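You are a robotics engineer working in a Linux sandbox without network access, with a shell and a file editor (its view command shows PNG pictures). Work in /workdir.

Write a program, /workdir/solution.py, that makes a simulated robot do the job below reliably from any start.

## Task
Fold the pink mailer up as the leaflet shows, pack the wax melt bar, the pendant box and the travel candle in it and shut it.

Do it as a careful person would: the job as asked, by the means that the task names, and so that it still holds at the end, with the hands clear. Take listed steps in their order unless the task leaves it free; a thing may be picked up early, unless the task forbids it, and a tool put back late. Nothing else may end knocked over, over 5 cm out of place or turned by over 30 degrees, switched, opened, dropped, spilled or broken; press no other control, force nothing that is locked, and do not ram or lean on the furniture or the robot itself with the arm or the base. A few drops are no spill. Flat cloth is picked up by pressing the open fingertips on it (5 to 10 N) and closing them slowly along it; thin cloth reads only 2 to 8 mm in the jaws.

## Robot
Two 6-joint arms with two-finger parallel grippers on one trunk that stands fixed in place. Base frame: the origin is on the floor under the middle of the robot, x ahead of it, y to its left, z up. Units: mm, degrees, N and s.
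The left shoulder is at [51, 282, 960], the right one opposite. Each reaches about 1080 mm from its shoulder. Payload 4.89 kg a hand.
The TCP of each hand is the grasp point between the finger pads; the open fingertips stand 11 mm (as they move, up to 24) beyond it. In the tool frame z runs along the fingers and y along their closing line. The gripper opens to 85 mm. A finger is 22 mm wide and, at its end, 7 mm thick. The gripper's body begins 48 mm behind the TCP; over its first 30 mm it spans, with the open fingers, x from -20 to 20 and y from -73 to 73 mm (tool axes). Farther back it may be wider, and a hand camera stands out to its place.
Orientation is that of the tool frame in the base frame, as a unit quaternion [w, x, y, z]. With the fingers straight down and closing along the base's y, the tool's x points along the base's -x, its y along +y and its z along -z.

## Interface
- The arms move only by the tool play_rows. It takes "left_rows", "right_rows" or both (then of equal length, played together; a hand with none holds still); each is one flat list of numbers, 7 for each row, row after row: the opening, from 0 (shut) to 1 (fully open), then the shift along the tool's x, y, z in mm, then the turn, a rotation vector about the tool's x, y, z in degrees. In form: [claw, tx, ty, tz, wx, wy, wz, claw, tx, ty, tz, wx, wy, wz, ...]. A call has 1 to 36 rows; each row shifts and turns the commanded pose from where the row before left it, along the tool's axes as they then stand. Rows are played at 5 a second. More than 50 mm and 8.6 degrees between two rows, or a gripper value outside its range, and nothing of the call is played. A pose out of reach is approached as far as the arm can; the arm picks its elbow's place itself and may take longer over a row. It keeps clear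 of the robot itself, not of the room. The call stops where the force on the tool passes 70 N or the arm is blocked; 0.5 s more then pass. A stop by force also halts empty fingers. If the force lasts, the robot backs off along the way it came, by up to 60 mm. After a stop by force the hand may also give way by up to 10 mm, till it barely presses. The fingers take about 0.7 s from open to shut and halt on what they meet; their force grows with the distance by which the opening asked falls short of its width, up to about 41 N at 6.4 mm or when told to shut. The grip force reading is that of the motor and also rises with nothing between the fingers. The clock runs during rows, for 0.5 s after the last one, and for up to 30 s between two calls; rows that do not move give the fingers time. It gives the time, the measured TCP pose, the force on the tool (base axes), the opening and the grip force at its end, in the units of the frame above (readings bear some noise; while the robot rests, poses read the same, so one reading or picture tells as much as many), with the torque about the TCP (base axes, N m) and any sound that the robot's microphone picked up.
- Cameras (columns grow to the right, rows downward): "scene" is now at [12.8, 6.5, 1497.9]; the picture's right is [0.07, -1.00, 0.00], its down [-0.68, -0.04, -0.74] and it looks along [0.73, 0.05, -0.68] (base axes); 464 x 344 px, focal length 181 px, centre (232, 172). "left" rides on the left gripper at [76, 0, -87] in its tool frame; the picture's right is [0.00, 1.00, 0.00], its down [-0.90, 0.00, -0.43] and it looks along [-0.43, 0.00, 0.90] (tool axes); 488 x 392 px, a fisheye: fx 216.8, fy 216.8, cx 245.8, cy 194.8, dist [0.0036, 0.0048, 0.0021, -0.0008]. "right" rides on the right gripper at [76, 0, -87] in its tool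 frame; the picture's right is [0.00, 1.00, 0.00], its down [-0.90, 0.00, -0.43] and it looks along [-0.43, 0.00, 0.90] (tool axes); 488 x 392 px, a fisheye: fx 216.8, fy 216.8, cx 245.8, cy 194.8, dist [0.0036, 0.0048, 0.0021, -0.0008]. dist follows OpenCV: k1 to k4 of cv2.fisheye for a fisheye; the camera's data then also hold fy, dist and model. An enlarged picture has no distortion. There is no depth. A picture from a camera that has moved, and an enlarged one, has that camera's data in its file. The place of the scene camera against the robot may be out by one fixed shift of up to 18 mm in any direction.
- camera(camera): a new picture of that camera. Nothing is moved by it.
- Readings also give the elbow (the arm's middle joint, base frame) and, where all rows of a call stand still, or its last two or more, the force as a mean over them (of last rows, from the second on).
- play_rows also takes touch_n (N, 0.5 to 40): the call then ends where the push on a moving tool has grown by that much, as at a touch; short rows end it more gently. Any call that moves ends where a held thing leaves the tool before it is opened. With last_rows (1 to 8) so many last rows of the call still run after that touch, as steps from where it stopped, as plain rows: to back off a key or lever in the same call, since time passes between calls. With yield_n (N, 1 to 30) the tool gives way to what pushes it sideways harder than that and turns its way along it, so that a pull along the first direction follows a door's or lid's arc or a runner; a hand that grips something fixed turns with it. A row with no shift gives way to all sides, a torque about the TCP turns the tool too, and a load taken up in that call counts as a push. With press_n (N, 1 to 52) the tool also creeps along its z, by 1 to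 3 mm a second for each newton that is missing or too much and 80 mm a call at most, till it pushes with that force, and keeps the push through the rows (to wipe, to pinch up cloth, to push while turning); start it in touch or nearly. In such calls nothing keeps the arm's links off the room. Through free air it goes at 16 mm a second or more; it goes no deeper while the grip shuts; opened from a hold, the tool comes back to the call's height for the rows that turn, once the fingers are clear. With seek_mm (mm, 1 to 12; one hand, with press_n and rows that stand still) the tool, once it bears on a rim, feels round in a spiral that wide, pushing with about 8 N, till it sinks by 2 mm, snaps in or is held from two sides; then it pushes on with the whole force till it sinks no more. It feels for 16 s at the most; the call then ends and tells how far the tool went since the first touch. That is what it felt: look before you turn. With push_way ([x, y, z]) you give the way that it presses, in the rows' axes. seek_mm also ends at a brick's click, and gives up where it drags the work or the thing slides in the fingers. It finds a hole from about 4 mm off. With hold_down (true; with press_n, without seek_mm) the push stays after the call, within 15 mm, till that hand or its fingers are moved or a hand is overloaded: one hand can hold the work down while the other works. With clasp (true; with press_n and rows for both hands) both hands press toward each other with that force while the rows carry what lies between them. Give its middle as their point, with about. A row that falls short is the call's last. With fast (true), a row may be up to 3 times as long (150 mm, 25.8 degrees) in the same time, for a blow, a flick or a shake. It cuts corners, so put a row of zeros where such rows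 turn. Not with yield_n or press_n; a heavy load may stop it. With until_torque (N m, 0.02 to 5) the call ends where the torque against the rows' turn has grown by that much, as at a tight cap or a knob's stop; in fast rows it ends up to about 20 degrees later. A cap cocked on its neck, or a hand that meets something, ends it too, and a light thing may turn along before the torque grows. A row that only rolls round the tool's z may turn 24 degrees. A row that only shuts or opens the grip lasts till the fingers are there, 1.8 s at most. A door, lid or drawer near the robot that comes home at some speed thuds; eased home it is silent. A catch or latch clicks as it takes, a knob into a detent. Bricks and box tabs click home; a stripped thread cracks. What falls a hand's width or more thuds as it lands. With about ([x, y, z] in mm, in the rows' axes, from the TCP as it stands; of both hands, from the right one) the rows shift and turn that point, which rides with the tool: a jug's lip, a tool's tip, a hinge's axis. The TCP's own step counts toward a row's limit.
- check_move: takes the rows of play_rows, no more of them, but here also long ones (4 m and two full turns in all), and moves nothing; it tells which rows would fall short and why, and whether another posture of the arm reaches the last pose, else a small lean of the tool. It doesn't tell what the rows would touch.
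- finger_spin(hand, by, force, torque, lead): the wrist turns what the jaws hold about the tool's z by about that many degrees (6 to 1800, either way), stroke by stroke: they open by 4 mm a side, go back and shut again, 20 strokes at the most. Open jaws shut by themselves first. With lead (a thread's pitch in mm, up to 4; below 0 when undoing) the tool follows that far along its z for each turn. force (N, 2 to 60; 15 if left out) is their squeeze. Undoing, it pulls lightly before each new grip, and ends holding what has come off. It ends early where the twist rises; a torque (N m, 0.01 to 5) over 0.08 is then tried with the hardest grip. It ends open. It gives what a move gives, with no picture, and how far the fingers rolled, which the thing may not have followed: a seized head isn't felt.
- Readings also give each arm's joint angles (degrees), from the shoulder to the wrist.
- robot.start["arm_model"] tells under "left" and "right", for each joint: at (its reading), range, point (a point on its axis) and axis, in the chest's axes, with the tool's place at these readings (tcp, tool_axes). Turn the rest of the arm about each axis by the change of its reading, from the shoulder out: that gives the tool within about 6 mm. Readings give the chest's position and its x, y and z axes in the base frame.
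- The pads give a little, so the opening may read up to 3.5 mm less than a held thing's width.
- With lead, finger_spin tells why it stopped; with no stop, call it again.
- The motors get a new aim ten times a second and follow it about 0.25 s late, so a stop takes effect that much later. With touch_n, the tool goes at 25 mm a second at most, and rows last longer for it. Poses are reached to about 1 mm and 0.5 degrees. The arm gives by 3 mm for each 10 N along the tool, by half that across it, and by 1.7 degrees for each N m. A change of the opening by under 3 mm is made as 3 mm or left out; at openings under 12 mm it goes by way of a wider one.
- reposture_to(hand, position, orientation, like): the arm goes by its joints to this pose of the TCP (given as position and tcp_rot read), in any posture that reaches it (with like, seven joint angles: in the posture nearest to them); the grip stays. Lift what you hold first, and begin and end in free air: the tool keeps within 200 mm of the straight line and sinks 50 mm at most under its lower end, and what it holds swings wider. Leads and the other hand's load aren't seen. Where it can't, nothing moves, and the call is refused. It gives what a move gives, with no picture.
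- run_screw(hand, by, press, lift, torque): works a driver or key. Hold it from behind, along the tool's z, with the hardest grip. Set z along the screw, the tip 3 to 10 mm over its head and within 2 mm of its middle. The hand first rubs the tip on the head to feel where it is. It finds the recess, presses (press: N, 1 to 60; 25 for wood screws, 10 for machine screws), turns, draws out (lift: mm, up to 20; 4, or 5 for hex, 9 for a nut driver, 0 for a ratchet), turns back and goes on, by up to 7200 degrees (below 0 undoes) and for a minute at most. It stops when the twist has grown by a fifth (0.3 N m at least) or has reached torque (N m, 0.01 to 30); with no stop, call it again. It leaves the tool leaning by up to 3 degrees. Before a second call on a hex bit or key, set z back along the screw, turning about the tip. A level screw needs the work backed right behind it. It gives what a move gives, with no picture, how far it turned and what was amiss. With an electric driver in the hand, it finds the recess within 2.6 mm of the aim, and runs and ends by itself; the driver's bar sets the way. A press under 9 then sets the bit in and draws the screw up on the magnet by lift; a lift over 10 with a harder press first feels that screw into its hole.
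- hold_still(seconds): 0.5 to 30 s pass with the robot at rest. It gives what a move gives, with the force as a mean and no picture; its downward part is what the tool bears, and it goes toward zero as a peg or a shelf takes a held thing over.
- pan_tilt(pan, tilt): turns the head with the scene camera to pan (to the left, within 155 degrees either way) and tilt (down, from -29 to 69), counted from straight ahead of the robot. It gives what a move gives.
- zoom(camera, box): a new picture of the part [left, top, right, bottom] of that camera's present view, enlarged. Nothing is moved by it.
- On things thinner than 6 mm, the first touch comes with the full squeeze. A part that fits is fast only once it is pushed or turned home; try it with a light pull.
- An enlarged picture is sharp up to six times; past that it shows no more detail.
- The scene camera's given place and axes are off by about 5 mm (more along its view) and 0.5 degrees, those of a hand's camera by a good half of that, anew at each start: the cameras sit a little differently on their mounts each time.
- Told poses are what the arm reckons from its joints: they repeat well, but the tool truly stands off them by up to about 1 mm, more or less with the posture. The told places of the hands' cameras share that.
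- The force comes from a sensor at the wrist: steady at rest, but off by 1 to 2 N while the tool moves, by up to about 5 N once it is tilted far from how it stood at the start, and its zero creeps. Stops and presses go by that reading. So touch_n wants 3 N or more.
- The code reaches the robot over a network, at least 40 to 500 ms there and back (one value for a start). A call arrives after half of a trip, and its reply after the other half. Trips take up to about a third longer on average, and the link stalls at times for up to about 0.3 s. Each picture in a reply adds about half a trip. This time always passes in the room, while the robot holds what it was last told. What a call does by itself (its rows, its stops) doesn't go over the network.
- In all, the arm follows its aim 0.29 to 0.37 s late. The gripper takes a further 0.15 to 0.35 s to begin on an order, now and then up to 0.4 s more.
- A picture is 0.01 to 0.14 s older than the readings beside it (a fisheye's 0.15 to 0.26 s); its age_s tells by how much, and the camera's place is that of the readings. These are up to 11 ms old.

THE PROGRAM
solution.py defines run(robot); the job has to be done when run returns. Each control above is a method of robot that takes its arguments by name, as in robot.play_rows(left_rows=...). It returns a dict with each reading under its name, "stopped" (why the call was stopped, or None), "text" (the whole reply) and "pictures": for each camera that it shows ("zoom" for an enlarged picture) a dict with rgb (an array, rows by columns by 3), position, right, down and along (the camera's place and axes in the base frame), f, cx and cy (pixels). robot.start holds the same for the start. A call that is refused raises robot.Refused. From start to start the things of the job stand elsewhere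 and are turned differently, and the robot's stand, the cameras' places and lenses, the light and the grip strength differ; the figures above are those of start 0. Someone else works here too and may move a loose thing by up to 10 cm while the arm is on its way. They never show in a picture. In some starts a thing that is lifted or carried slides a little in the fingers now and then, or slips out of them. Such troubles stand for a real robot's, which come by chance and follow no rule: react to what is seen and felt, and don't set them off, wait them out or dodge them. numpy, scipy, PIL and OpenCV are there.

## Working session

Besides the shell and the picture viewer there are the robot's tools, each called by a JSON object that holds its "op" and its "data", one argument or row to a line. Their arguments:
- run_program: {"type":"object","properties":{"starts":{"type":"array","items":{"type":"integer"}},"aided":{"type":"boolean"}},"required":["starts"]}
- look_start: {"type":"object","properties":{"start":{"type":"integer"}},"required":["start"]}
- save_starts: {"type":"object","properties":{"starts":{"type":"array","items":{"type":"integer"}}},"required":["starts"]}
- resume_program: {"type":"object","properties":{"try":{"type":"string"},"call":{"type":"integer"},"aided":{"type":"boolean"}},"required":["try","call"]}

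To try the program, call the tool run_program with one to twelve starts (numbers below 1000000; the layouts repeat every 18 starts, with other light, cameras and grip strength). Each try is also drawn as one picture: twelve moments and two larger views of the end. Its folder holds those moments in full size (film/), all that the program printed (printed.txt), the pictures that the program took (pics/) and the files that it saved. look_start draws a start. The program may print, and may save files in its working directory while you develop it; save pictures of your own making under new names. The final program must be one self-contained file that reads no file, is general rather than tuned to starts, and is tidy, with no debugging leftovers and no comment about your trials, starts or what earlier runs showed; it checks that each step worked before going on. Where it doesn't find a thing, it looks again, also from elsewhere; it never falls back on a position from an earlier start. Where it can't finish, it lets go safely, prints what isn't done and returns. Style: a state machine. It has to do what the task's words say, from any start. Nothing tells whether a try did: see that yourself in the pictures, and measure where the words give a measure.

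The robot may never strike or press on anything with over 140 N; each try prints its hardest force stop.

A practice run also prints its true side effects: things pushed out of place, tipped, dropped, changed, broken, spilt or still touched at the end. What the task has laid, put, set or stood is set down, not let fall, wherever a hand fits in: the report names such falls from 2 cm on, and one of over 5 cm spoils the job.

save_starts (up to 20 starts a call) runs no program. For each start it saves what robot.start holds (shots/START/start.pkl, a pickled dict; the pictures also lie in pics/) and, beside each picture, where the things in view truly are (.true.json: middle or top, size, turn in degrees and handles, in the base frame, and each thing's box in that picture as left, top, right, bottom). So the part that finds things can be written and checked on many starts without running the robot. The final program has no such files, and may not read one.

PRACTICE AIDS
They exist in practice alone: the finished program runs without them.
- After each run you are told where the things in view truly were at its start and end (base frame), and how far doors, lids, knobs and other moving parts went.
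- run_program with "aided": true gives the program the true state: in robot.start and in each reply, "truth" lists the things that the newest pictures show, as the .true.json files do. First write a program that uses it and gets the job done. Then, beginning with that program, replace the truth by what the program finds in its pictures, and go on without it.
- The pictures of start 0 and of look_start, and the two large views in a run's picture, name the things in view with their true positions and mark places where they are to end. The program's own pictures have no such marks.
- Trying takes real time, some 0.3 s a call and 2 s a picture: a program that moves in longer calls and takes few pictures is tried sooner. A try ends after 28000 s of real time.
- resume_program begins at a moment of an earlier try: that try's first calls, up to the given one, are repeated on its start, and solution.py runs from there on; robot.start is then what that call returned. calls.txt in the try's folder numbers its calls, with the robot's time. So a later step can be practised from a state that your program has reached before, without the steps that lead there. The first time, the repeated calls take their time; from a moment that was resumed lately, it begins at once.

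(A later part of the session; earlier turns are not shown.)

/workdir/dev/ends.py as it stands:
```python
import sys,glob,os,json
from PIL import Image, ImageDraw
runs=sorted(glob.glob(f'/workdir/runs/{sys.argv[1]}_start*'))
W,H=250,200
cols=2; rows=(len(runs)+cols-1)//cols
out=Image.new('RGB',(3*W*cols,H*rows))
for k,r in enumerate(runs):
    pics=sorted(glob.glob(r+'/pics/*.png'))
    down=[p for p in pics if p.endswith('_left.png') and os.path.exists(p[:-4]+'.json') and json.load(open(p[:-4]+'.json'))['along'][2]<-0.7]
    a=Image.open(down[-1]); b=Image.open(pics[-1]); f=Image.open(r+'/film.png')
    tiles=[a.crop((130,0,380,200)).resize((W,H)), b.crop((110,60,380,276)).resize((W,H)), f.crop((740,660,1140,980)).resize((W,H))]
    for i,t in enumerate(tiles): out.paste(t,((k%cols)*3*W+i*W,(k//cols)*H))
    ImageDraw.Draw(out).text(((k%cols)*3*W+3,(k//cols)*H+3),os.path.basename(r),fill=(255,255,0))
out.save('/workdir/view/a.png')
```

View /workdir/view/a.png

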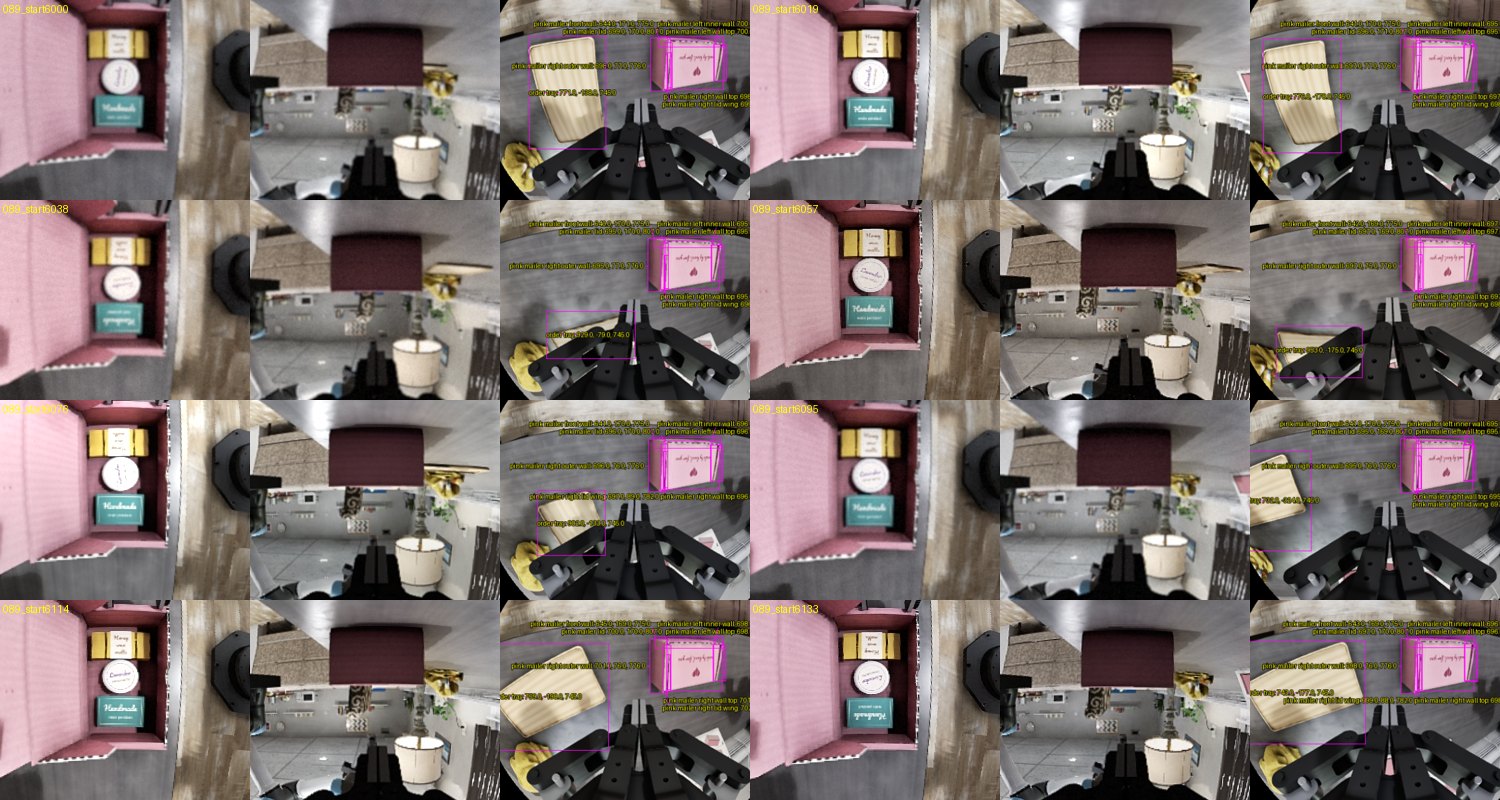

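{"op": "run_program", "data": {
  "starts": [6152,6171,6190,6209,6228,6247,6266,6285,6304,6323]
}}

```text
start 6152: the program ran to its end; ended at 792 s after 326 calls; force stops 0; side effects: none; picture: runs/090_start6152/film.png
truly, at the start (base frame, mm): pink mailer middle [738.0, 163.0, 741.0], turned -73.0 degrees; wax melt bar middle [963.0, -104.0, 752.0], turned -11.0 degrees; pink mailer inside top [742.0, 164.0, 743.0], turned -73.0 degrees; pendant box middle [943.0, -186.0, 752.0], turned -18.0 degrees; travel candle middle [923.0, -269.0, 752.0], turned -8.0 degrees; pink mailer left front ear middle [622.0, 247.0, 741.0], turned to -0.0 degrees (shut 90.0, open 0.0); pink mailer left outer wall middle [701.0, 285.0, 741.0], turned to -0.0 degrees (shut 90.0, open 0.0); pink mailer left wall top middle [690.0, 320.0, 741.0], turned to 0.0 degrees (shut 90.0, open 0.0); pink mailer left inner wall middle [680.0, 356.0, 741.0], turned to 0.0 degrees (shut 90.0, open 0.0); pink mailer front wall middle [654.0, 137.0, 741.0], turned to 0.0 degrees (shut 90.0, open 0.0); pink mailer left back ear middle [788.0, 297.0, 741.0], turned to 0.0 degrees (shut 90.0, open 0.0); pink mailer back wall middle [822.0, 188.0, 741.0], turned to -0.0 degrees (shut 90.0, open 0.0); pink mailer right front ear middle [688.0, 29.0, 741.0], turned to -0.0 degrees (shut 90.0, open 0.0); pink mailer left lid wing middle [874.0, 315.0, 741.0], turned to 0.0 degrees (shut 90.0, open 0.0); pink mailer right outer wall middle [775.0, 40.0, 741.0], turned to -0.0 degrees (shut 90.0, open 0.0); pink mailer lid middle [905.0, 213.0, 741.0], turned to -0.0 degrees (shut 90.0, open 0.0)
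truly, at the end (base frame, mm): pink mailer middle [696.0, 168.0, 741.0], turned -90.0 degrees; pink mailer right wall top middle [697.0, 78.0, 809.0], turned to 91.3 degrees (shut 90.0, open 0.0); pink mailer right outer wall middle [697.0, 75.0, 776.0], turned to 89.6 degrees (shut 90.0, open 0.0); pink mailer right lid wing middle [698.0, 87.0, 782.0], turned to 92.3 degrees (shut 90.0, open 0.0); pink mailer left wall top middle [696.0, 258.0, 810.0], turned to 87.2 degrees (shut 90.0, open 0.0); pink mailer left outer wall middle [696.0, 262.0, 776.0], turned to 89.6 degrees (shut 90.0, open 0.0); pink mailer left inner wall middle [696.0, 255.0, 776.0], turned to 92.2 degrees (shut 90.0, open 0.0); pink mailer lid middle [697.0, 168.0, 807.0], turned to 91.4 degrees (shut 90.0, open 0.0); pink mailer front wall middle [642.0, 168.0, 775.0], turned to 89.3 degrees (shut 90.0, open 0.0); order tray middle [942.0, -186.0, 745.0], turned -14.0 degrees
truly, parts that move: pink mailer left front ear turns from 90 (shut) to 0 (open) degrees: -0 at the start, -0 to 156.2 on the way, 89.5 at the end; pink mailer left outer wall turns from 90 (shut) to 0 (open) degrees: -0 at the start, -0 to 90.4 on the way, 89.6 at the end; pink mailer left wall top turns from 90 (shut) to 0 (open) degrees: 0 at the start, 0 to 99.3 on the way, 87.2 at the end; pink mailer left inner wall turns from 90 (shut) to 0 (open) degrees: 0 at the start, 0 to 109.6 on the way, 92.2 at the end; pink mailer front wall turns from 90 (shut) to 0 (open) degrees: 0 at the start, -3 to 90 on the way, 89.3 at the end; pink mailer left back ear turns from 90 (shut) to 0 (open) degrees: 0 at the start, -70.9 to 160.2 on the way, 89.5 at the end; pink mailer back wall turns from 90 (shut) to 0 (open)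 degrees: -0 at the start, -0.3 to 158.9 on the way, 91 at the end; pink mailer right front ear turns from 90 (shut) to 0 (open) degrees: -0 at the start, -0 to 152.2 on the way, 89.5 at the end
Did not manage to take the pendant box (try 1).
The mailer is folded, packed and shut.

start 6171: the program ran to its end; ended at 834 s after 304 calls; force stops 0; side effects: none; picture: runs/090_start6171/film.png
truly, at the start (base frame, mm): pink mailer middle [773.0, 167.0, 741.0], turned -83.0 degrees; wax melt bar middle [973.0, -240.0, 752.0], turned -87.0 degrees; pink mailer inside top [777.0, 168.0, 743.0], turned -83.0 degrees; pendant box middle [888.0, -240.0, 752.0], turned -94.0 degrees; travel candle middle [803.0, -239.0, 752.0], turned -84.0 degrees; pink mailer left front ear middle [674.0, 271.0, 741.0], turned to -0.0 degrees (shut 90.0, open 0.0); pink mailer front wall middle [686.0, 157.0, 741.0], turned to 0.0 degrees (shut 90.0, open 0.0); pink mailer left outer wall middle [758.0, 294.0, 741.0], turned to -0.0 degrees (shut 90.0, open 0.0); pink mailer left wall top middle [754.0, 331.0, 741.0], turned to 0.0 degrees (shut 90.0, open 0.0); pink mailer left inner wall middle [750.0, 368.0, 741.0], turned to 0.0 degrees (shut 90.0, open 0.0); pink mailer left back ear middle [846.0, 291.0, 741.0], turned to 0.0 degrees (shut 90.0, open 0.0); pink mailer right front ear middle [700.0, 44.0, 741.0], turned to -0.0 degrees (shut 90.0, open 0.0); pink mailer back wall middle [861.0, 178.0, 741.0], turned to -0.0 degrees (shut 90.0, open 0.0); pink mailer right outer wall middle [788.0, 41.0, 741.0], turned to -0.0 degrees (shut 90.0, open 0.0); pink mailer left lid wing middle [934.0, 294.0, 741.0], turned to 0.0 degrees (shut 90.0, open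 0.0); pink mailer right wall top middle [792.0, 4.0, 741.0], turned to 0.0 degrees (shut 90.0, open 0.0)
truly, at the end (base frame, mm): pink mailer middle [697.0, 170.0, 741.0], turned -90.0 degrees; pink mailer right wall top middle [697.0, 80.0, 810.0], turned to 85.8 degrees (shut 90.0, open 0.0); pink mailer right outer wall middle [697.0, 76.0, 776.0], turned to 89.6 degrees (shut 90.0, open 0.0); pink mailer right lid wing middle [699.0, 89.0, 782.0], turned to 92.8 degrees (shut 90.0, open 0.0); pink mailer left wall top middle [697.0, 260.0, 810.0], turned to 87.8 degrees (shut 90.0, open 0.0); pink mailer left outer wall middle [697.0, 264.0, 776.0], turned to 89.6 degrees (shut 90.0, open 0.0); pink mailer left inner wall middle [697.0, 256.0, 776.0], turned to 91.6 degrees (shut 90.0, open 0.0); pink mailer lid middle [697.0, 170.0, 807.0], turned to 91.4 degrees (shut 90.0, open 0.0); pink mailer front wall middle [643.0, 170.0, 775.0], turned to 89.3 degrees (shut 90.0, open 0.0); order tray middle [888.0, -240.0, 745.0], turned -90.0 degrees
truly, parts that move: pink mailer left front ear turns from 90 (shut) to 0 (open) degrees: -0 at the start, -0 to 155.1 on the way, 89.5 at the end; pink mailer front wall turns from 90 (shut) to 0 (open) degrees: 0 at the start, -2.9 to 89.9 on the way, 89.3 at the end; pink mailer left outer wall turns from 90 (shut) to 0 (open) degrees: -0 at the start, -0.1 to 90.4 on the way, 89.6 at the end; pink mailer left wall top turns from 90 (shut) to 0 (open) degrees: 0 at the start, 0 to 99.4 on the way, 87.8 at the end; pink mailer left inner wall turns from 90 (shut) to 0 (open) degrees: 0 at the start, 0 to 110.1 on the way, 91.6 at the end; pink mailer left back ear turns from 90 (shut) to 0 (open) degrees: 0 at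 the start, -71.4 to 157.4 on the way, 89.5 at the end; pink mailer right front ear turns from 90 (shut) to 0 (open) degrees: -0 at the start, -0 to 154.1 on the way, 89.8 at the end; pink mailer back wall turns from 90 (shut) to 0 (open) degrees: -0 at the start, -0.3 to 159.1 on the way, 91 at the end
The mailer is folded, packed and shut.

start 6190: the program ran to its end; ended at 760 s after 298 calls; force stops 0; side effects: none; picture: runs/090_start6190/film.png
truly, at the start (base frame, mm): pink mailer middle [768.0, 235.0, 741.0], turned -106.0 degrees; wax melt bar middle [779.0, -254.0, 752.0], turned -171.0 degrees; pink mailer inside top [772.0, 234.0, 743.0], turned -106.0 degrees; pendant box middle [769.0, -169.0, 752.0], turned -178.0 degrees; travel candle middle [760.0, -85.0, 752.0], turned -168.0 degrees; pink mailer left front ear middle [717.0, 369.0, 741.0], turned to -0.0 degrees (shut 90.0, open 0.0); pink mailer front wall middle [684.0, 260.0, 741.0], turned to 0.0 degrees (shut 90.0, open 0.0); pink mailer left outer wall middle [804.0, 358.0, 741.0], turned to -0.0 degrees (shut 90.0, open 0.0); pink mailer left wall top middle [814.0, 394.0, 741.0], turned to 0.0 degrees (shut 90.0, open 0.0); pink mailer right front ear middle [653.0, 150.0, 741.0], turned to -0.0 degrees (shut 90.0, open 0.0); pink mailer left inner wall middle [824.0, 429.0, 741.0], turned to 0.0 degrees (shut 90.0, open 0.0); pink mailer left back ear middle [883.0, 320.0, 741.0], turned to 0.0 degrees (shut 90.0, open 0.0); pink mailer back wall middle [852.0, 211.0, 741.0], turned to -0.0 degrees (shut 90.0, open 0.0); pink mailer right outer wall middle [732.0, 113.0, 741.0], turned to -0.0 degrees (shut 90.0, open 0.0); order tray middle [769.0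, -169.0, 745.0], turned -174.0 degrees; pink mailer right wall top middle [722.0, 77.0, 741.0], turned to 0.0 degrees (shut 90.0, open 0.0)
truly, at the end (base frame, mm): pink mailer middle [698.0, 169.0, 741.0], turned -91.0 degrees; pink mailer right wall top middle [697.0, 79.0, 810.0], turned to 88.9 degrees (shut 90.0, open 0.0); pink mailer right outer wall middle [697.0, 76.0, 776.0], turned to 89.6 degrees (shut 90.0, open 0.0); pink mailer right lid wing middle [699.0, 88.0, 782.0], turned to 91.0 degrees (shut 90.0, open 0.0); pink mailer left wall top middle [698.0, 260.0, 810.0], turned to 87.8 degrees (shut 90.0, open 0.0); pink mailer left outer wall middle [698.0, 263.0, 776.0], turned to 89.6 degrees (shut 90.0, open 0.0); pink mailer left inner wall middle [698.0, 256.0, 776.0], turned to 91.6 degrees (shut 90.0, open 0.0); pink mailer lid middle [698.0, 169.0, 807.0], turned to 91.4 degrees (shut 90.0, open 0.0); order tray middle [770.0, -170.0, 745.0], turned -174.0 degrees; pink mailer front wall middle [643.0, 170.0, 775.0], turned to 89.3 degrees (shut 90.0, open 0.0)
truly, parts that move: pink mailer left front ear turns from 90 (shut) to 0 (open) degrees: -0 at the start, -0 to 153.6 on the way, 89.5 at the end; pink mailer front wall turns from 90 (shut) to 0 (open) degrees: 0 at the start, -3.1 to 90.1 on the way, 89.3 at the end; pink mailer left outer wall turns from 90 (shut) to 0 (open) degrees: -0 at the start, -0 to 90.4 on the way, 89.6 at the end; pink mailer left wall top turns from 90 (shut) to 0 (open) degrees: 0 at the start, 0 to 99.3 on the way, 87.8 at the end; pink mailer right front ear turns from 90 (shut) to 0 (open) degrees: -0 at the start, -0 to 156.5 on the way, 89.5 at the end; pink mailer left inner wall turns from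 90 (shut) to 0 (open) degrees: 0 at the start, 0 to 109.4 on the way, 91.6 at the end; pink mailer left back ear turns from 90 (shut) to 0 (open) degrees: 0 at the start, -69.3 to 157.4 on the way, 89.5 at the end; pink mailer back wall turns from 90 (shut) to 0 (open) degrees: -0 at the start, -0.4 to 158.4 on the way, 91 at the end
The mailer is folded, packed and shut.

start 6209: the program ran to its end; ended at 769 s after 300 calls; force stops 0; side effects: none; picture: runs/090_start6209/film.png
truly, at the start (base frame, mm): pink mailer middle [733.0, 248.0, 741.0], turned -87.0 degrees; wax melt bar middle [733.0, -96.0, 752.0], turned 78.0 degrees; pink mailer inside top [737.0, 248.0, 743.0], turned -87.0 degrees; pendant box middle [815.0, -119.0, 752.0], turned 71.0 degrees; travel candle middle [897.0, -141.0, 752.0], turned 81.0 degrees; order tray middle [815.0, -119.0, 745.0], turned 75.0 degrees; pink mailer left front ear middle [640.0, 356.0, 741.0], turned to -0.0 degrees (shut 90.0, open 0.0); pink mailer front wall middle [645.0, 243.0, 741.0], turned to 0.0 degrees (shut 90.0, open 0.0); pink mailer left outer wall middle [726.0, 375.0, 741.0], turned to -0.0 degrees (shut 90.0, open 0.0); pink mailer left wall top middle [723.0, 412.0, 741.0], turned to 0.0 degrees (shut 90.0, open 0.0); pink mailer left inner wall middle [721.0, 449.0, 741.0], turned to 0.0 degrees (shut 90.0, open 0.0); pink mailer right front ear middle [653.0, 129.0, 741.0], turned to -0.0 degrees (shut 90.0, open 0.0); pink mailer left back ear middle [813.0, 367.0, 741.0], turned to 0.0 degrees (shut 90.0, open 0.0); pink mailer right inner wall middle [745.0, 47.0, 741.0], turned to 0.0 degrees (shut 90.0, open 0.0); pink mailer back wall middle [821.0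, 253.0, 741.0], turned to -0.0 degrees (shut 90.0, open 0.0); pink mailer right outer wall middle [741.0, 121.0, 741.0], turned to -0.0 degrees (shut 90.0, open 0.0)
truly, at the end (base frame, mm): pink mailer middle [695.0, 170.0, 741.0], turned -90.0 degrees; pink mailer right wall top middle [696.0, 79.0, 809.0], turned to 93.0 degrees (shut 90.0, open 0.0); pink mailer right outer wall middle [696.0, 76.0, 776.0], turned to 89.6 degrees (shut 90.0, open 0.0); pink mailer right lid wing middle [697.0, 89.0, 782.0], turned to 93.5 degrees (shut 90.0, open 0.0); pink mailer left wall top middle [695.0, 260.0, 809.0], turned to 91.2 degrees (shut 90.0, open 0.0); pink mailer left outer wall middle [695.0, 263.0, 776.0], turned to 89.6 degrees (shut 90.0, open 0.0); pink mailer left inner wall middle [695.0, 256.0, 776.0], turned to 88.2 degrees (shut 90.0, open 0.0); pink mailer lid middle [696.0, 170.0, 807.0], turned to 91.4 degrees (shut 90.0, open 0.0); order tray middle [815.0, -118.0, 745.0], turned 75.0 degrees; pink mailer tuck flap middle [644.0, 169.0, 775.0], turned to 88.2 degrees (shut 90.0, open 0.0); pink mailer front wall middle [641.0, 169.0, 775.0], turned to 89.3 degrees (shut 90.0, open 0.0)
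truly, parts that move: pink mailer left front ear turns from 90 (shut) to 0 (open) degrees: -0 at the start, -0 to 155.5 on the way, 89.5 at the end; pink mailer front wall turns from 90 (shut) to 0 (open) degrees: 0 at the start, -3 to 89.9 on the way, 89.3 at the end; pink mailer left outer wall turns from 90 (shut) to 0 (open) degrees: -0 at the start, -0 to 90.4 on the way, 89.6 at the end; pink mailer left wall top turns from 90 (shut) to 0 (open) degrees: 0 at the start, 0 to 99.5 on the way, 91.2 at the end; pink mailer left inner wall turns from 90 (shut) to 0 (open) degrees: 0 at the start, 0 to 109.2 on the way, 88.2 at the end; pink mailer right front ear turns from 90 (shut) to 0 (open) degrees: -0 at the start, -0 to 154.1 on the way, 89.5 at the end; pink mailer left back ear turns from 90 (shut) to 0 (open) degrees: 0 at the start, -71.7 to 156.5 on the way, 89.5 at the end; pink mailer right inner wall turns from 90 (shut) to 0 (open) degrees: 0 at the start, 0 to 108.8 on the way, 86.4 at the end
The mailer is folded, packed and shut.

start 6228: the program ran to its end; ended at 799 s after 314 calls; force stops 0; side effects: none; picture: runs/090_start6228/film.png
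truly, at the start (base frame, mm): pink mailer middle [772.0, 156.0, 741.0], turned -88.0 degrees; wax melt bar middle [1012.0, -197.0, 752.0], turned -73.0 degrees; pink mailer inside top [776.0, 156.0, 743.0], turned -88.0 degrees; pendant box middle [929.0, -217.0, 752.0], turned -80.0 degrees; travel candle middle [847.0, -237.0, 752.0], turned -70.0 degrees; pink mailer left front ear middle [681.0, 266.0, 741.0], turned to -0.0 degrees (shut 90.0, open 0.0); pink mailer front wall middle [685.0, 152.0, 741.0], turned to 0.0 degrees (shut 90.0, open 0.0); pink mailer left outer wall middle [767.0, 284.0, 741.0], turned to -0.0 degrees (shut 90.0, open 0.0); pink mailer left wall top middle [765.0, 321.0, 741.0], turned to 0.0 degrees (shut 90.0, open 0.0); pink mailer left inner wall middle [764.0, 358.0, 741.0], turned to 0.0 degrees (shut 90.0, open 0.0); pink mailer left back ear middle [854.0, 274.0, 741.0], turned to 0.0 degrees (shut 90.0, open 0.0); pink mailer right inner wall middle [781.0, -45.0, 741.0], turned to 0.0 degrees (shut 90.0, open 0.0); pink mailer back wall middle [860.0, 160.0, 741.0], turned to -0.0 degrees (shut 90.0, open 0.0); pink mailer right front ear middle [691.0, 39.0, 741.0], turned to -0.0 degrees (shut 90.0, open 0.0); order tray middle [929.0, -217.0, 745.0], turned -76.0 degrees; pink mailer right wall top middle [779.0, -9.0, 741.0], turned to 0.0 degrees (shut 90.0, open 0.0)
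truly, at the end (base frame, mm): pink mailer right wall top middle [698.0, 79.0, 809.0], turned to 93.1 degrees (shut 90.0, open 0.0); pink mailer right outer wall middle [698.0, 76.0, 776.0], turned to 89.6 degrees (shut 90.0, open 0.0); pink mailer right lid wing middle [700.0, 88.0, 782.0], turned to 91.4 degrees (shut 90.0, open 0.0); pink mailer left wall top middle [698.0, 260.0, 810.0], turned to 89.2 degrees (shut 90.0, open 0.0); pink mailer left outer wall middle [698.0, 263.0, 776.0], turned to 89.6 degrees (shut 90.0, open 0.0); pink mailer left inner wall middle [698.0, 256.0, 776.0], turned to 90.2 degrees (shut 90.0, open 0.0); pink mailer lid middle [698.0, 170.0, 807.0], turned to 91.4 degrees (shut 90.0, open 0.0); pink mailer front wall middle [643.0, 169.0, 775.0], turned to 89.3 degrees (shut 90.0, open 0.0); order tray middle [929.0, -217.0, 745.0], turned -76.0 degrees
truly, parts that move: pink mailer left front ear turns from 90 (shut) to 0 (open) degrees: -0 at the start, -0 to 153.7 on the way, 89.5 at the end; pink mailer front wall turns from 90 (shut) to 0 (open) degrees: 0 at the start, -3 to 89.8 on the way, 89.3 at the end; pink mailer left outer wall turns from 90 (shut) to 0 (open) degrees: -0 at the start, -0.2 to 90.4 on the way, 89.6 at the end; pink mailer left wall top turns from 90 (shut) to 0 (open) degrees: 0 at the start, 0 to 99.3 on the way, 89.2 at the end; pink mailer left inner wall turns from 90 (shut) to 0 (open) degrees: 0 at the start, 0 to 109 on the way, 90.2 at the end; pink mailer left back ear turns from 90 (shut) to 0 (open) degrees: 0 at the start, -71.2 to 158.3 on the way, 89.5 at the end; pink mailer right inner wall turns from 90 (shut) to 0 (open) degrees: 0 at the start, 0 to 109.9 on the way, 86.3 at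 the end; pink mailer back wall turns from 90 (shut) to 0 (open) degrees: -0 at the start, -0.3 to 159 on the way, 91 at the end
The mailer is folded, packed and shut.

start 6247: the program ran to its end; ended at 909 s after 376 calls; force stops 0; side effects: none; picture: runs/090_start6247/film.png
truly, at the start (base frame, mm): pink mailer middle [778.0, 92.0, 741.0], turned -69.0 degrees; wax melt bar middle [710.0, -276.0, 752.0], turned 110.0 degrees; pink mailer inside top [782.0, 94.0, 743.0], turned -69.0 degrees; pendant box middle [791.0, -251.0, 752.0], turned 103.0 degrees; travel candle middle [872.0, -225.0, 752.0], turned 113.0 degrees; pink mailer left front ear middle [656.0, 167.0, 741.0], turned to -0.0 degrees (shut 90.0, open 0.0); order tray middle [791.0, -251.0, 745.0], turned 107.0 degrees; pink mailer front wall middle [696.0, 60.0, 741.0], turned to 0.0 degrees (shut 90.0, open 0.0); pink mailer left wall top middle [718.0, 246.0, 741.0], turned to 0.0 degrees (shut 90.0, open 0.0); pink mailer left outer wall middle [731.0, 211.0, 741.0], turned to -0.0 degrees (shut 90.0, open 0.0); pink mailer left inner wall middle [704.0, 280.0, 741.0], turned to 0.0 degrees (shut 90.0, open 0.0); pink mailer right front ear middle [739.0, -45.0, 741.0], turned to -0.0 degrees (shut 90.0, open 0.0); pink mailer right inner wall middle [852.0, -95.0, 741.0], turned to 0.0 degrees (shut 90.0, open 0.0); pink mailer left back ear middle [817.0, 230.0, 741.0], turned to 0.0 degrees (shut 90.0, open 0.0); pink mailer right outer wall middle [825.0, -26.0, 741.0], turned to -0.0 degrees (shut 90.0, open 0.0); pink mailer back wall middle [860.0, 124.0, 741.0], turned to -0.0 degrees (shut 90.0, open 0.0)
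truly, at the end (base frame, mm): pink mailer right wall top middle [697.0, 79.0, 810.0], turned to 88.3 degrees (shut 90.0, open 0.0); pink mailer right outer wall middle [697.0, 76.0, 776.0], turned to 89.6 degrees (shut 90.0, open 0.0); pink mailer right lid wing middle [699.0, 88.0, 782.0], turned to 91.3 degrees (shut 90.0, open 0.0); pink mailer left wall top middle [699.0, 259.0, 810.0], turned to 87.2 degrees (shut 90.0, open 0.0); pink mailer left outer wall middle [699.0, 263.0, 776.0], turned to 89.6 degrees (shut 90.0, open 0.0); pink mailer left inner wall middle [699.0, 255.0, 776.0], turned to 92.2 degrees (shut 90.0, open 0.0); pink mailer lid middle [699.0, 169.0, 807.0], turned to 91.4 degrees (shut 90.0, open 0.0); pink mailer front wall middle [644.0, 170.0, 775.0], turned to 89.4 degrees (shut 90.0, open 0.0); order tray middle [791.0, -251.0, 745.0], turned 107.0 degrees
truly, parts that move: pink mailer left front ear turns from 90 (shut) to 0 (open) degrees: -0 at the start, -0 to 153.2 on the way, 89.5 at the end; pink mailer front wall turns from 90 (shut) to 0 (open) degrees: 0 at the start, -3 to 90 on the way, 89.4 at the end; pink mailer left wall top turns from 90 (shut) to 0 (open) degrees: 0 at the start, 0 to 99.2 on the way, 87.2 at the end; pink mailer left outer wall turns from 90 (shut) to 0 (open) degrees: -0 at the start, -0.5 to 90.4 on the way, 89.6 at the end; pink mailer left inner wall turns from 90 (shut) to 0 (open) degrees: 0 at the start, 0 to 109 on the way, 92.2 at the end; pink mailer right front ear turns from 90 (shut) to 0 (open) degrees: -0 at the start, -0 to 154.4 on the way, 89.5 at the end; pink mailer right inner wall turns from 90 (shut) to 0 (open) degrees: 0 at the start, 0 to 110.4 on the way, 91.1 at the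 end; pink mailer left back ear turns from 90 (shut) to 0 (open) degrees: 0 at the start, -71 to 160.8 on the way, 89.5 at the end
The mailer is folded, packed and shut.

start 6266: the program ran to its end; ended at 848 s after 372 calls; force stops 0; side effects: none; picture: runs/090_start6266/film.png
truly, at the start (base frame, mm): pink mailer middle [756.0, 175.0, 741.0], turned -93.0 degrees; wax melt bar middle [774.0, -315.0, 752.0], turned -165.0 degrees; pink mailer inside top [760.0, 175.0, 743.0], turned -93.0 degrees; pendant box middle [757.0, -232.0, 752.0], turned -172.0 degrees; travel candle middle [739.0, -149.0, 752.0], turned -162.0 degrees; pink mailer left front ear middle [676.0, 294.0, 741.0], turned to -0.0 degrees (shut 90.0, open 0.0); pink mailer front wall middle [669.0, 180.0, 741.0], turned to 0.0 degrees (shut 90.0, open 0.0); pink mailer left outer wall middle [763.0, 302.0, 741.0], turned to -0.0 degrees (shut 90.0, open 0.0); pink mailer left wall top middle [766.0, 340.0, 741.0], turned to 0.0 degrees (shut 90.0, open 0.0); pink mailer left inner wall middle [768.0, 376.0, 741.0], turned to 0.0 degrees (shut 90.0, open 0.0); order tray middle [757.0, -232.0, 745.0], turned -168.0 degrees; pink mailer right front ear middle [663.0, 66.0, 741.0], turned to -0.0 degrees (shut 90.0, open 0.0); pink mailer left back ear middle [849.0, 284.0, 741.0], turned to 0.0 degrees (shut 90.0, open 0.0); pink mailer back wall middle [844.0, 170.0, 741.0], turned to -0.0 degrees (shut 90.0, open 0.0); pink mailer right outer wall middle [749.0, 48.0, 741.0], turned to -0.0 degrees (shut 90.0, open 0.0); pink mailer right wall top middle [747.0, 10.0, 741.0], turned to 0.0 degrees (shut 90.0, open 0.0)
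truly, at the end (base frame, mm): pink mailer right wall top middle [696.0, 79.0, 810.0], turned to 90.3 degrees (shut 90.0, open 0.0); pink mailer right outer wall middle [696.0, 76.0, 776.0], turned to 89.6 degrees (shut 90.0, open 0.0); pink mailer right lid wing middle [697.0, 89.0, 782.0], turned to 92.9 degrees (shut 90.0, open 0.0); pink mailer left wall top middle [698.0, 260.0, 810.0], turned to 87.6 degrees (shut 90.0, open 0.0); pink mailer left outer wall middle [698.0, 263.0, 776.0], turned to 89.6 degrees (shut 90.0, open 0.0); pink mailer left inner wall middle [698.0, 256.0, 776.0], turned to 91.8 degrees (shut 90.0, open 0.0); pink mailer lid middle [697.0, 170.0, 807.0], turned to 91.4 degrees (shut 90.0, open 0.0); pink mailer front wall middle [642.0, 170.0, 775.0], turned to 89.3 degrees (shut 90.0, open 0.0); order tray middle [757.0, -232.0, 745.0], turned -168.0 degrees
truly, parts that move: pink mailer left front ear turns from 90 (shut) to 0 (open) degrees: -0 at the start, -0 to 152.4 on the way, 89.5 at the end; pink mailer front wall turns from 90 (shut) to 0 (open) degrees: 0 at the start, -3 to 90 on the way, 89.3 at the end; pink mailer left outer wall turns from 90 (shut) to 0 (open) degrees: -0 at the start, -0 to 90.4 on the way, 89.6 at the end; pink mailer left wall top turns from 90 (shut) to 0 (open) degrees: 0 at the start, 0 to 99.4 on the way, 87.6 at the end; pink mailer left inner wall turns from 90 (shut) to 0 (open) degrees: 0 at the start, 0 to 108.6 on the way, 91.8 at the end; pink mailer right front ear turns from 90 (shut) to 0 (open) degrees: -0 at the start, -0 to 156.2 on the way, 89.6 at the end; pink mailer left back ear turns from 90 (shut) to 0 (open) degrees: 0 at the start, -72.2 to 157.5 on the way, 89.5 at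 the end; pink mailer back wall turns from 90 (shut) to 0 (open) degrees: -0 at the start, -0.3 to 159.3 on the way, 91 at the end
The mailer is folded, packed and shut.

start 6285: the program ran to its end; ended at 775 s after 296 calls; force stops 0; side effects: none; picture: runs/090_start6285/film.png
truly, at the start (base frame, mm): pink mailer middle [744.0, 253.0, 741.0], turned -103.0 degrees; wax melt bar middle [892.0, -91.0, 752.0], turned -81.0 degrees; pink mailer inside top [748.0, 252.0, 743.0], turned -103.0 degrees; pendant box middle [807.0, -100.0, 752.0], turned -88.0 degrees; travel candle middle [723.0, -108.0, 752.0], turned -78.0 degrees; pink mailer left front ear middle [684.0, 383.0, 741.0], turned to -0.0 degrees (shut 90.0, open 0.0); pink mailer left outer wall middle [772.0, 377.0, 741.0], turned to -0.0 degrees (shut 90.0, open 0.0); pink mailer left wall top middle [780.0, 414.0, 741.0], turned to 0.0 degrees (shut 90.0, open 0.0); pink mailer left inner wall middle [788.0, 450.0, 741.0], turned to 0.0 degrees (shut 90.0, open 0.0); pink mailer front wall middle [658.0, 272.0, 741.0], turned to 0.0 degrees (shut 90.0, open 0.0); pink mailer left back ear middle [853.0, 345.0, 741.0], turned to 0.0 degrees (shut 90.0, open 0.0); pink mailer back wall middle [830.0, 234.0, 741.0], turned to -0.0 degrees (shut 90.0, open 0.0); pink mailer right front ear middle [634.0, 161.0, 741.0], turned to -0.0 degrees (shut 90.0, open 0.0); pink mailer left lid wing middle [937.0, 320.0, 741.0], turned to 0.0 degrees (shut 90.0, open 0.0); pink mailer right inner wall middle [700.0, 56.0, 741.0], turned to 0.0 degrees (shut 90.0, open 0.0); pink mailer right outer wall middle [716.0, 129.0, 741.0], turned to -0.0 degrees (shut 90.0, open 0.0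)
truly, at the end (base frame, mm): pink mailer right wall top middle [699.0, 79.0, 809.0], turned to 91.4 degrees (shut 90.0, open 0.0); pink mailer right outer wall middle [699.0, 76.0, 776.0], turned to 89.6 degrees (shut 90.0, open 0.0); pink mailer right lid wing middle [701.0, 88.0, 782.0], turned to 91.1 degrees (shut 90.0, open 0.0); pink mailer left wall top middle [699.0, 259.0, 810.0], turned to 88.7 degrees (shut 90.0, open 0.0); pink mailer left outer wall middle [699.0, 263.0, 776.0], turned to 89.6 degrees (shut 90.0, open 0.0); pink mailer left inner wall middle [699.0, 256.0, 776.0], turned to 90.7 degrees (shut 90.0, open 0.0); order tray middle [808.0, -100.0, 745.0], turned -84.0 degrees; pink mailer lid middle [699.0, 169.0, 807.0], turned to 91.4 degrees (shut 90.0, open 0.0); pink mailer front wall middle [645.0, 169.0, 775.0], turned to 89.4 degrees (shut 90.0, open 0.0)
truly, parts that move: pink mailer left front ear turns from 90 (shut) to 0 (open) degrees: -0 at the start, -0 to 153.5 on the way, 89.5 at the end; pink mailer left outer wall turns from 90 (shut) to 0 (open) degrees: -0 at the start, -2.2 to 90.4 on the way, 89.6 at the end; pink mailer left wall top turns from 90 (shut) to 0 (open) degrees: 0 at the start, 0 to 99.2 on the way, 88.7 at the end; pink mailer left inner wall turns from 90 (shut) to 0 (open) degrees: 0 at the start, 0 to 108.4 on the way, 90.7 at the end; pink mailer front wall turns from 90 (shut) to 0 (open) degrees: 0 at the start, -3 to 89.9 on the way, 89.4 at the end; pink mailer left back ear turns from 90 (shut) to 0 (open) degrees: 0 at the start, -72.2 to 159.4 on the way, 89.5 at the end; pink mailer back wall turns from 90 (shut) to 0 (open) degrees: -0 at the start, -0.4 to 159.3 on the way, 91 at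 the end; pink mailer right front ear turns from 90 (shut) to 0 (open) degrees: -0 at the start, -0 to 155.9 on the way, 89.6 at the end
The mailer is folded, packed and shut.

start 6304: the program ran to its end; ended at 827 s after 309 calls; force stops 0; side effects: none; picture: runs/090_start6304/film.png
truly, at the start (base frame, mm): pink mailer middle [757.0, 226.0, 741.0], turned -106.0 degrees; wax melt bar middle [864.0, -168.0, 752.0], turned -90.0 degrees; pink mailer inside top [761.0, 225.0, 743.0], turned -106.0 degrees; pendant box middle [779.0, -165.0, 752.0], turned -97.0 degrees; travel candle middle [694.0, -161.0, 752.0], turned -87.0 degrees; pink mailer front wall middle [673.0, 250.0, 741.0], turned to 0.0 degrees (shut 90.0, open 0.0); pink mailer left front ear middle [706.0, 359.0, 741.0], turned to -0.0 degrees (shut 90.0, open 0.0); order tray middle [779.0, -165.0, 745.0], turned -93.0 degrees; pink mailer right front ear middle [642.0, 141.0, 741.0], turned to -0.0 degrees (shut 90.0, open 0.0); pink mailer left outer wall middle [793.0, 348.0, 741.0], turned to -0.0 degrees (shut 90.0, open 0.0); pink mailer left wall top middle [803.0, 384.0, 741.0], turned to 0.0 degrees (shut 90.0, open 0.0); pink mailer left inner wall middle [814.0, 419.0, 741.0], turned to 0.0 degrees (shut 90.0, open 0.0); pink mailer right outer wall middle [721.0, 103.0, 741.0], turned to -0.0 degrees (shut 90.0, open 0.0); yellow rainbow t-shirt middle [994.0, -399.0, 773.0], its own corners (two of the hem, then the upper outer ends) [[928.0, -402.0, 741.0], [984.0, -404.0, 741.0], [1022.0, -498.0, 741.0], [936.0, -321.0, 746.0]], the middle of its top edge [1077.0, -405.0, 742.0], 20% lying open; pink mailer right wall top middle [711.0, 67.0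, 741.0], turned to 0.0 degrees (shut 90.0, open 0.0); pink mailer back wall middle [842.0, 201.0, 741.0], turned to -0.0 degrees (shut 90.0, open 0.0)
truly, at the end (base frame, mm): pink mailer right wall top middle [697.0, 80.0, 809.0], turned to 91.7 degrees (shut 90.0, open 0.0); pink mailer right outer wall middle [697.0, 76.0, 776.0], turned to 89.6 degrees (shut 90.0, open 0.0); pink mailer right lid wing middle [699.0, 89.0, 782.0], turned to 92.2 degrees (shut 90.0, open 0.0); pink mailer left wall top middle [698.0, 260.0, 810.0], turned to 84.8 degrees (shut 90.0, open 0.0); pink mailer left outer wall middle [698.0, 263.0, 776.0], turned to 89.6 degrees (shut 90.0, open 0.0); pink mailer left inner wall middle [698.0, 256.0, 777.0], turned to 94.5 degrees (shut 90.0, open 0.0); pink mailer lid middle [698.0, 170.0, 807.0], turned to 91.4 degrees (shut 90.0, open 0.0); order tray middle [779.0, -165.0, 745.0], turned -93.0 degrees; pink mailer front wall middle [643.0, 170.0, 775.0], turned to 89.3 degrees (shut 90.0, open 0.0)
truly, parts that move: pink mailer front wall turns from 90 (shut) to 0 (open) degrees: 0 at the start, -3.1 to 89.9 on the way, 89.3 at the end; pink mailer left front ear turns from 90 (shut) to 0 (open) degrees: -0 at the start, -0 to 156.5 on the way, 89.5 at the end; pink mailer right front ear turns from 90 (shut) to 0 (open) degrees: -0 at the start, -0 to 154.9 on the way, 89.5 at the end; pink mailer left outer wall turns from 90 (shut) to 0 (open) degrees: -0 at the start, -0 to 90.4 on the way, 89.6 at the end; pink mailer left wall top turns from 90 (shut) to 0 (open) degrees: 0 at the start, 0 to 99.2 on the way, 84.8 at the end; pink mailer left inner wall turns from 90 (shut) to 0 (open) degrees: 0 at the start, 0 to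 109.3 on the way, 94.5 at the end; pink mailer right outer wall turns from 90 (shut) to 0 (open) degrees: -0 at the start, -0 to 90.4 on the way, 89.6 at the end; pink mailer right wall top turns from 90 (shut) to 0 (open) degrees: 0 at the start, 0 to 99 on the way, 91.7 at the end
The mailer is folded, packed and shut.

start 6323: the program ran to its end; ended at 891 s after 342 calls; force stops 0; side effects: none; picture: runs/090_start6323/film.png
truly, at the start (base frame, mm): pink mailer middle [728.0, 232.0, 741.0], turned -113.0 degrees; wax melt bar middle [922.0, -84.0, 752.0], turned -66.0 degrees; pink mailer inside top [732.0, 230.0, 743.0], turned -113.0 degrees; pendant box middle [843.0, -114.0, 752.0], turned -73.0 degrees; travel candle middle [763.0, -145.0, 752.0], turned -63.0 degrees; pink mailer left front ear middle [694.0, 371.0, 741.0], turned to -0.0 degrees (shut 90.0, open 0.0); pink mailer left outer wall middle [779.0, 349.0, 741.0], turned to -0.0 degrees (shut 90.0, open 0.0); pink mailer left wall top middle [794.0, 383.0, 741.0], turned to 0.0 degrees (shut 90.0, open 0.0); pink mailer front wall middle [648.0, 267.0, 741.0], turned to 0.0 degrees (shut 90.0, open 0.0); pink mailer left inner wall middle [808.0, 417.0, 741.0], turned to 0.0 degrees (shut 90.0, open 0.0); pink mailer left back ear middle [853.0, 302.0, 741.0], turned to 0.0 degrees (shut 90.0, open 0.0); pink mailer back wall middle [809.0, 197.0, 741.0], turned to -0.0 degrees (shut 90.0, open 0.0); pink mailer right front ear middle [604.0, 162.0, 741.0], turned to -0.0 degrees (shut 90.0, open 0.0); pink mailer right outer wall middle [678.0, 115.0, 741.0], turned to -0.0 degrees (shut 90.0, open 0.0); order tray middle [843.0, -114.0, 745.0], turned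 -69.0 degrees; pink mailer left lid wing middle [931.0, 261.0, 741.0], turned to 0.0 degrees (shut 90.0, open 0.0)
truly, at the end (base frame, mm): pink mailer middle [696.0, 169.0, 741.0], turned -90.0 degrees; pink mailer right wall top middle [696.0, 79.0, 810.0], turned to 88.2 degrees (shut 90.0, open 0.0); pink mailer right outer wall middle [696.0, 76.0, 776.0], turned to 89.6 degrees (shut 90.0, open 0.0); pink mailer right lid wing middle [697.0, 88.0, 782.0], turned to 91.8 degrees (shut 90.0, open 0.0); pink mailer left wall top middle [697.0, 260.0, 809.0], turned to 92.9 degrees (shut 90.0, open 0.0); pink mailer left outer wall middle [697.0, 263.0, 776.0], turned to 89.6 degrees (shut 90.0, open 0.0); pink mailer left inner wall middle [697.0, 256.0, 776.0], turned to 86.5 degrees (shut 90.0, open 0.0); pink mailer lid middle [697.0, 169.0, 807.0], turned to 91.4 degrees (shut 90.0, open 0.0); order tray middle [843.0, -114.0, 745.0], turned -69.0 degrees; pink mailer front wall middle [642.0, 170.0, 775.0], turned to 89.3 degrees (shut 90.0, open 0.0)
truly, parts that move: pink mailer left front ear turns from 90 (shut) to 0 (open) degrees: -0 at the start, -0 to 153.1 on the way, 89.5 at the end; pink mailer left outer wall turns from 90 (shut) to 0 (open) degrees: -0 at the start, -0 to 90.4 on the way, 89.6 at the end; pink mailer left wall top turns from 90 (shut) to 0 (open) degrees: 0 at the start, 0 to 99.2 on the way, 92.9 at the end; pink mailer front wall turns from 90 (shut) to 0 (open) degrees: 0 at the start, -2.9 to 89.9 on the way, 89.3 at the end; pink mailer left inner wall turns from 90 (shut) to 0 (open) degrees: 0 at the start, 0 to 109.7 on the way, 86.5 at the end; pink mailer left back ear turns from 90 (shut) to 0 (open) degrees: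 0 at the start, -71.2 to 156.7 on the way, 89.5 at the end; pink mailer back wall turns from 90 (shut) to 0 (open) degrees: -0 at the start, -0.3 to 159 on the way, 91 at the end; pink mailer right front ear turns from 90 (shut) to 0 (open) degrees: -0 at the start, -0 to 157.3 on the way, 89.5 at the end
The mailer is folded, packed and shut.
```

```bash
cd /workdir && cmp solution.py solution_089.py && python3 dev/ends.py 090; ls runs/090_start6152 runs/090_start6152/film
```

```text
runs/090_start6152:
calls.txt
film
film.png
pics
printed.txt
solution.py

runs/090_start6152/film:
00_0s.png
01_23s.png
02_65s.png
03_104s.png
04_133s.png
05_175s.png
06_248s.png
07_316s.png
08_397s.png
09_496s.png
10_688s.png
11_792s.png
```

View /workdir/view/a.png

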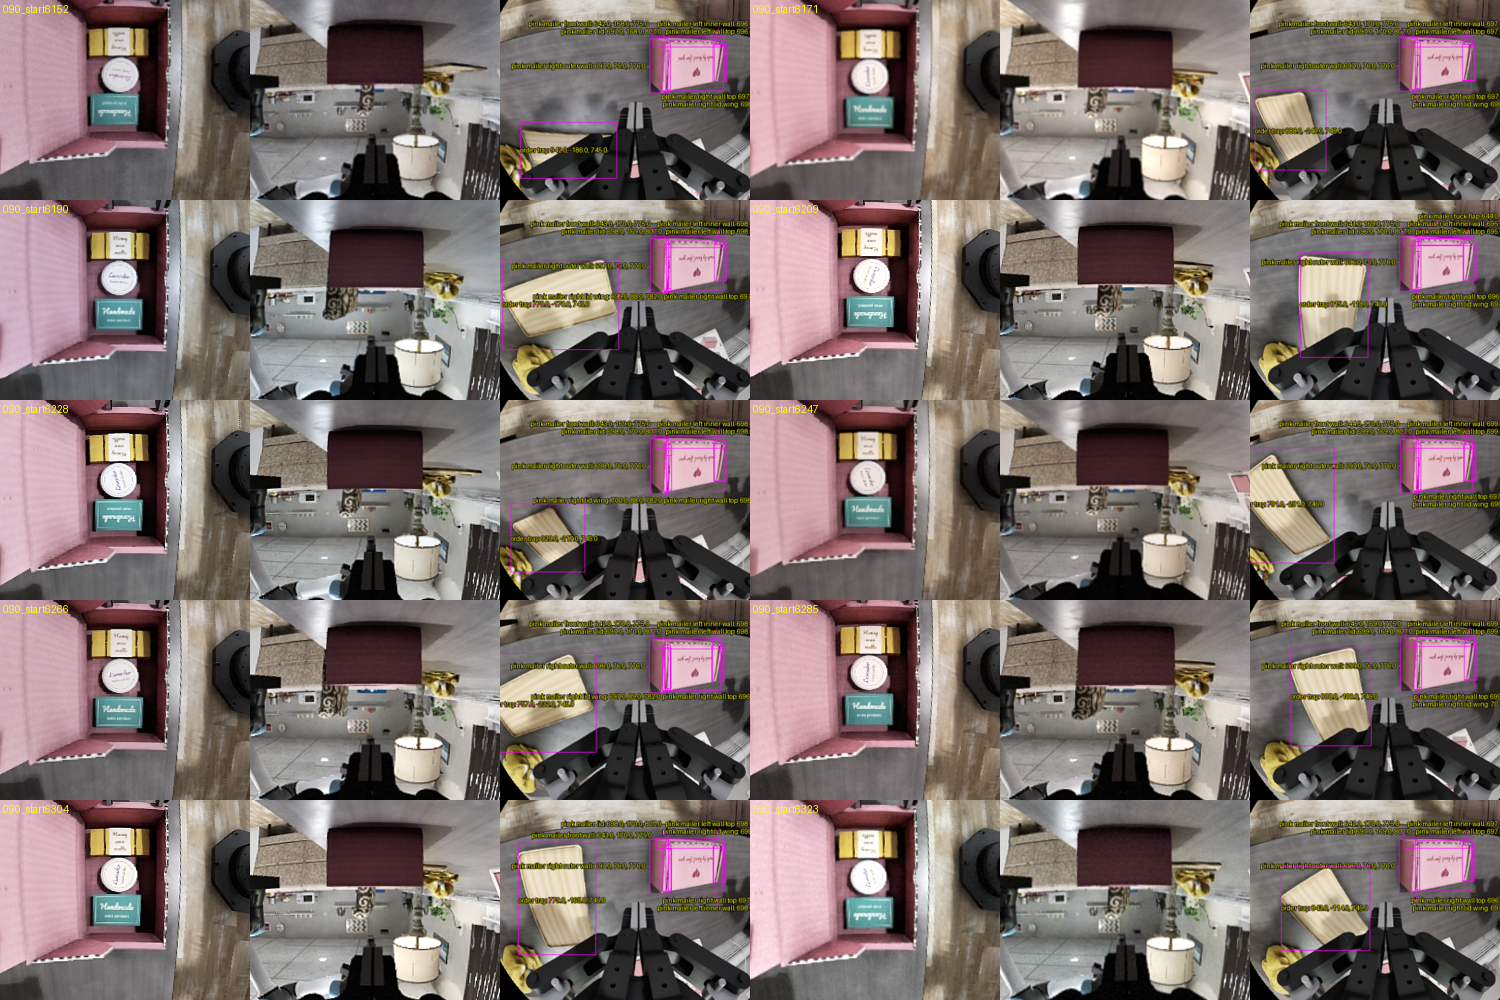

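```bash
cd /workdir && grep -n "Did not manage" -B12 -A12 solution.py | head -120; grep -n "def take\|def pick\|def pack\|def state_\|^class \|^def run" solution.py; head -5 runs/090_start6152/calls.txt | cut -c1-250
```

```text
1472-    index = 0
1473-    while index < len(STATES) and max(failures.values(), default=0) < TRIES:
1474-        name = names[index]
1475-        try:
1476-            outcome = work(job, STATES[index], blocked)
1477-        except (Blocked, robot.Refused) as trouble:
1478-            print(f"Could not {name}: {trouble}")
1479-            break
1480-        if outcome and not isinstance(outcome, str):
1481-            index += 1
1482-        else:
1483-            failures[name] += 1
1484:            print(f"Did not manage to {name} (try {failures[name]}).")
1485-            index = names.index(outcome or name)
1486-    if index < len(STATES):
1487-        job.let_go()
1488-        print("Not done: " + "; ".join(names[index:]) + ".")
1489-    else:
1490-        print("The mailer is folded, packed and shut.")
43:class Pose(namedtuple("Pose", "point axes opening")):
56:class Frame:
224:def pick(image, pixels):
230:class View:
468:class Blocked(Exception):
526:class Arm:
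810:class Job:
995:    def take_over(self, side):
1170:    def take(self, item):
1468:def run(robot):
1 1.3 s play_rows
2 1.4 s camera
3 6.1 s play_rows
4 6.2 s camera
5 9.5 s play_rows
```

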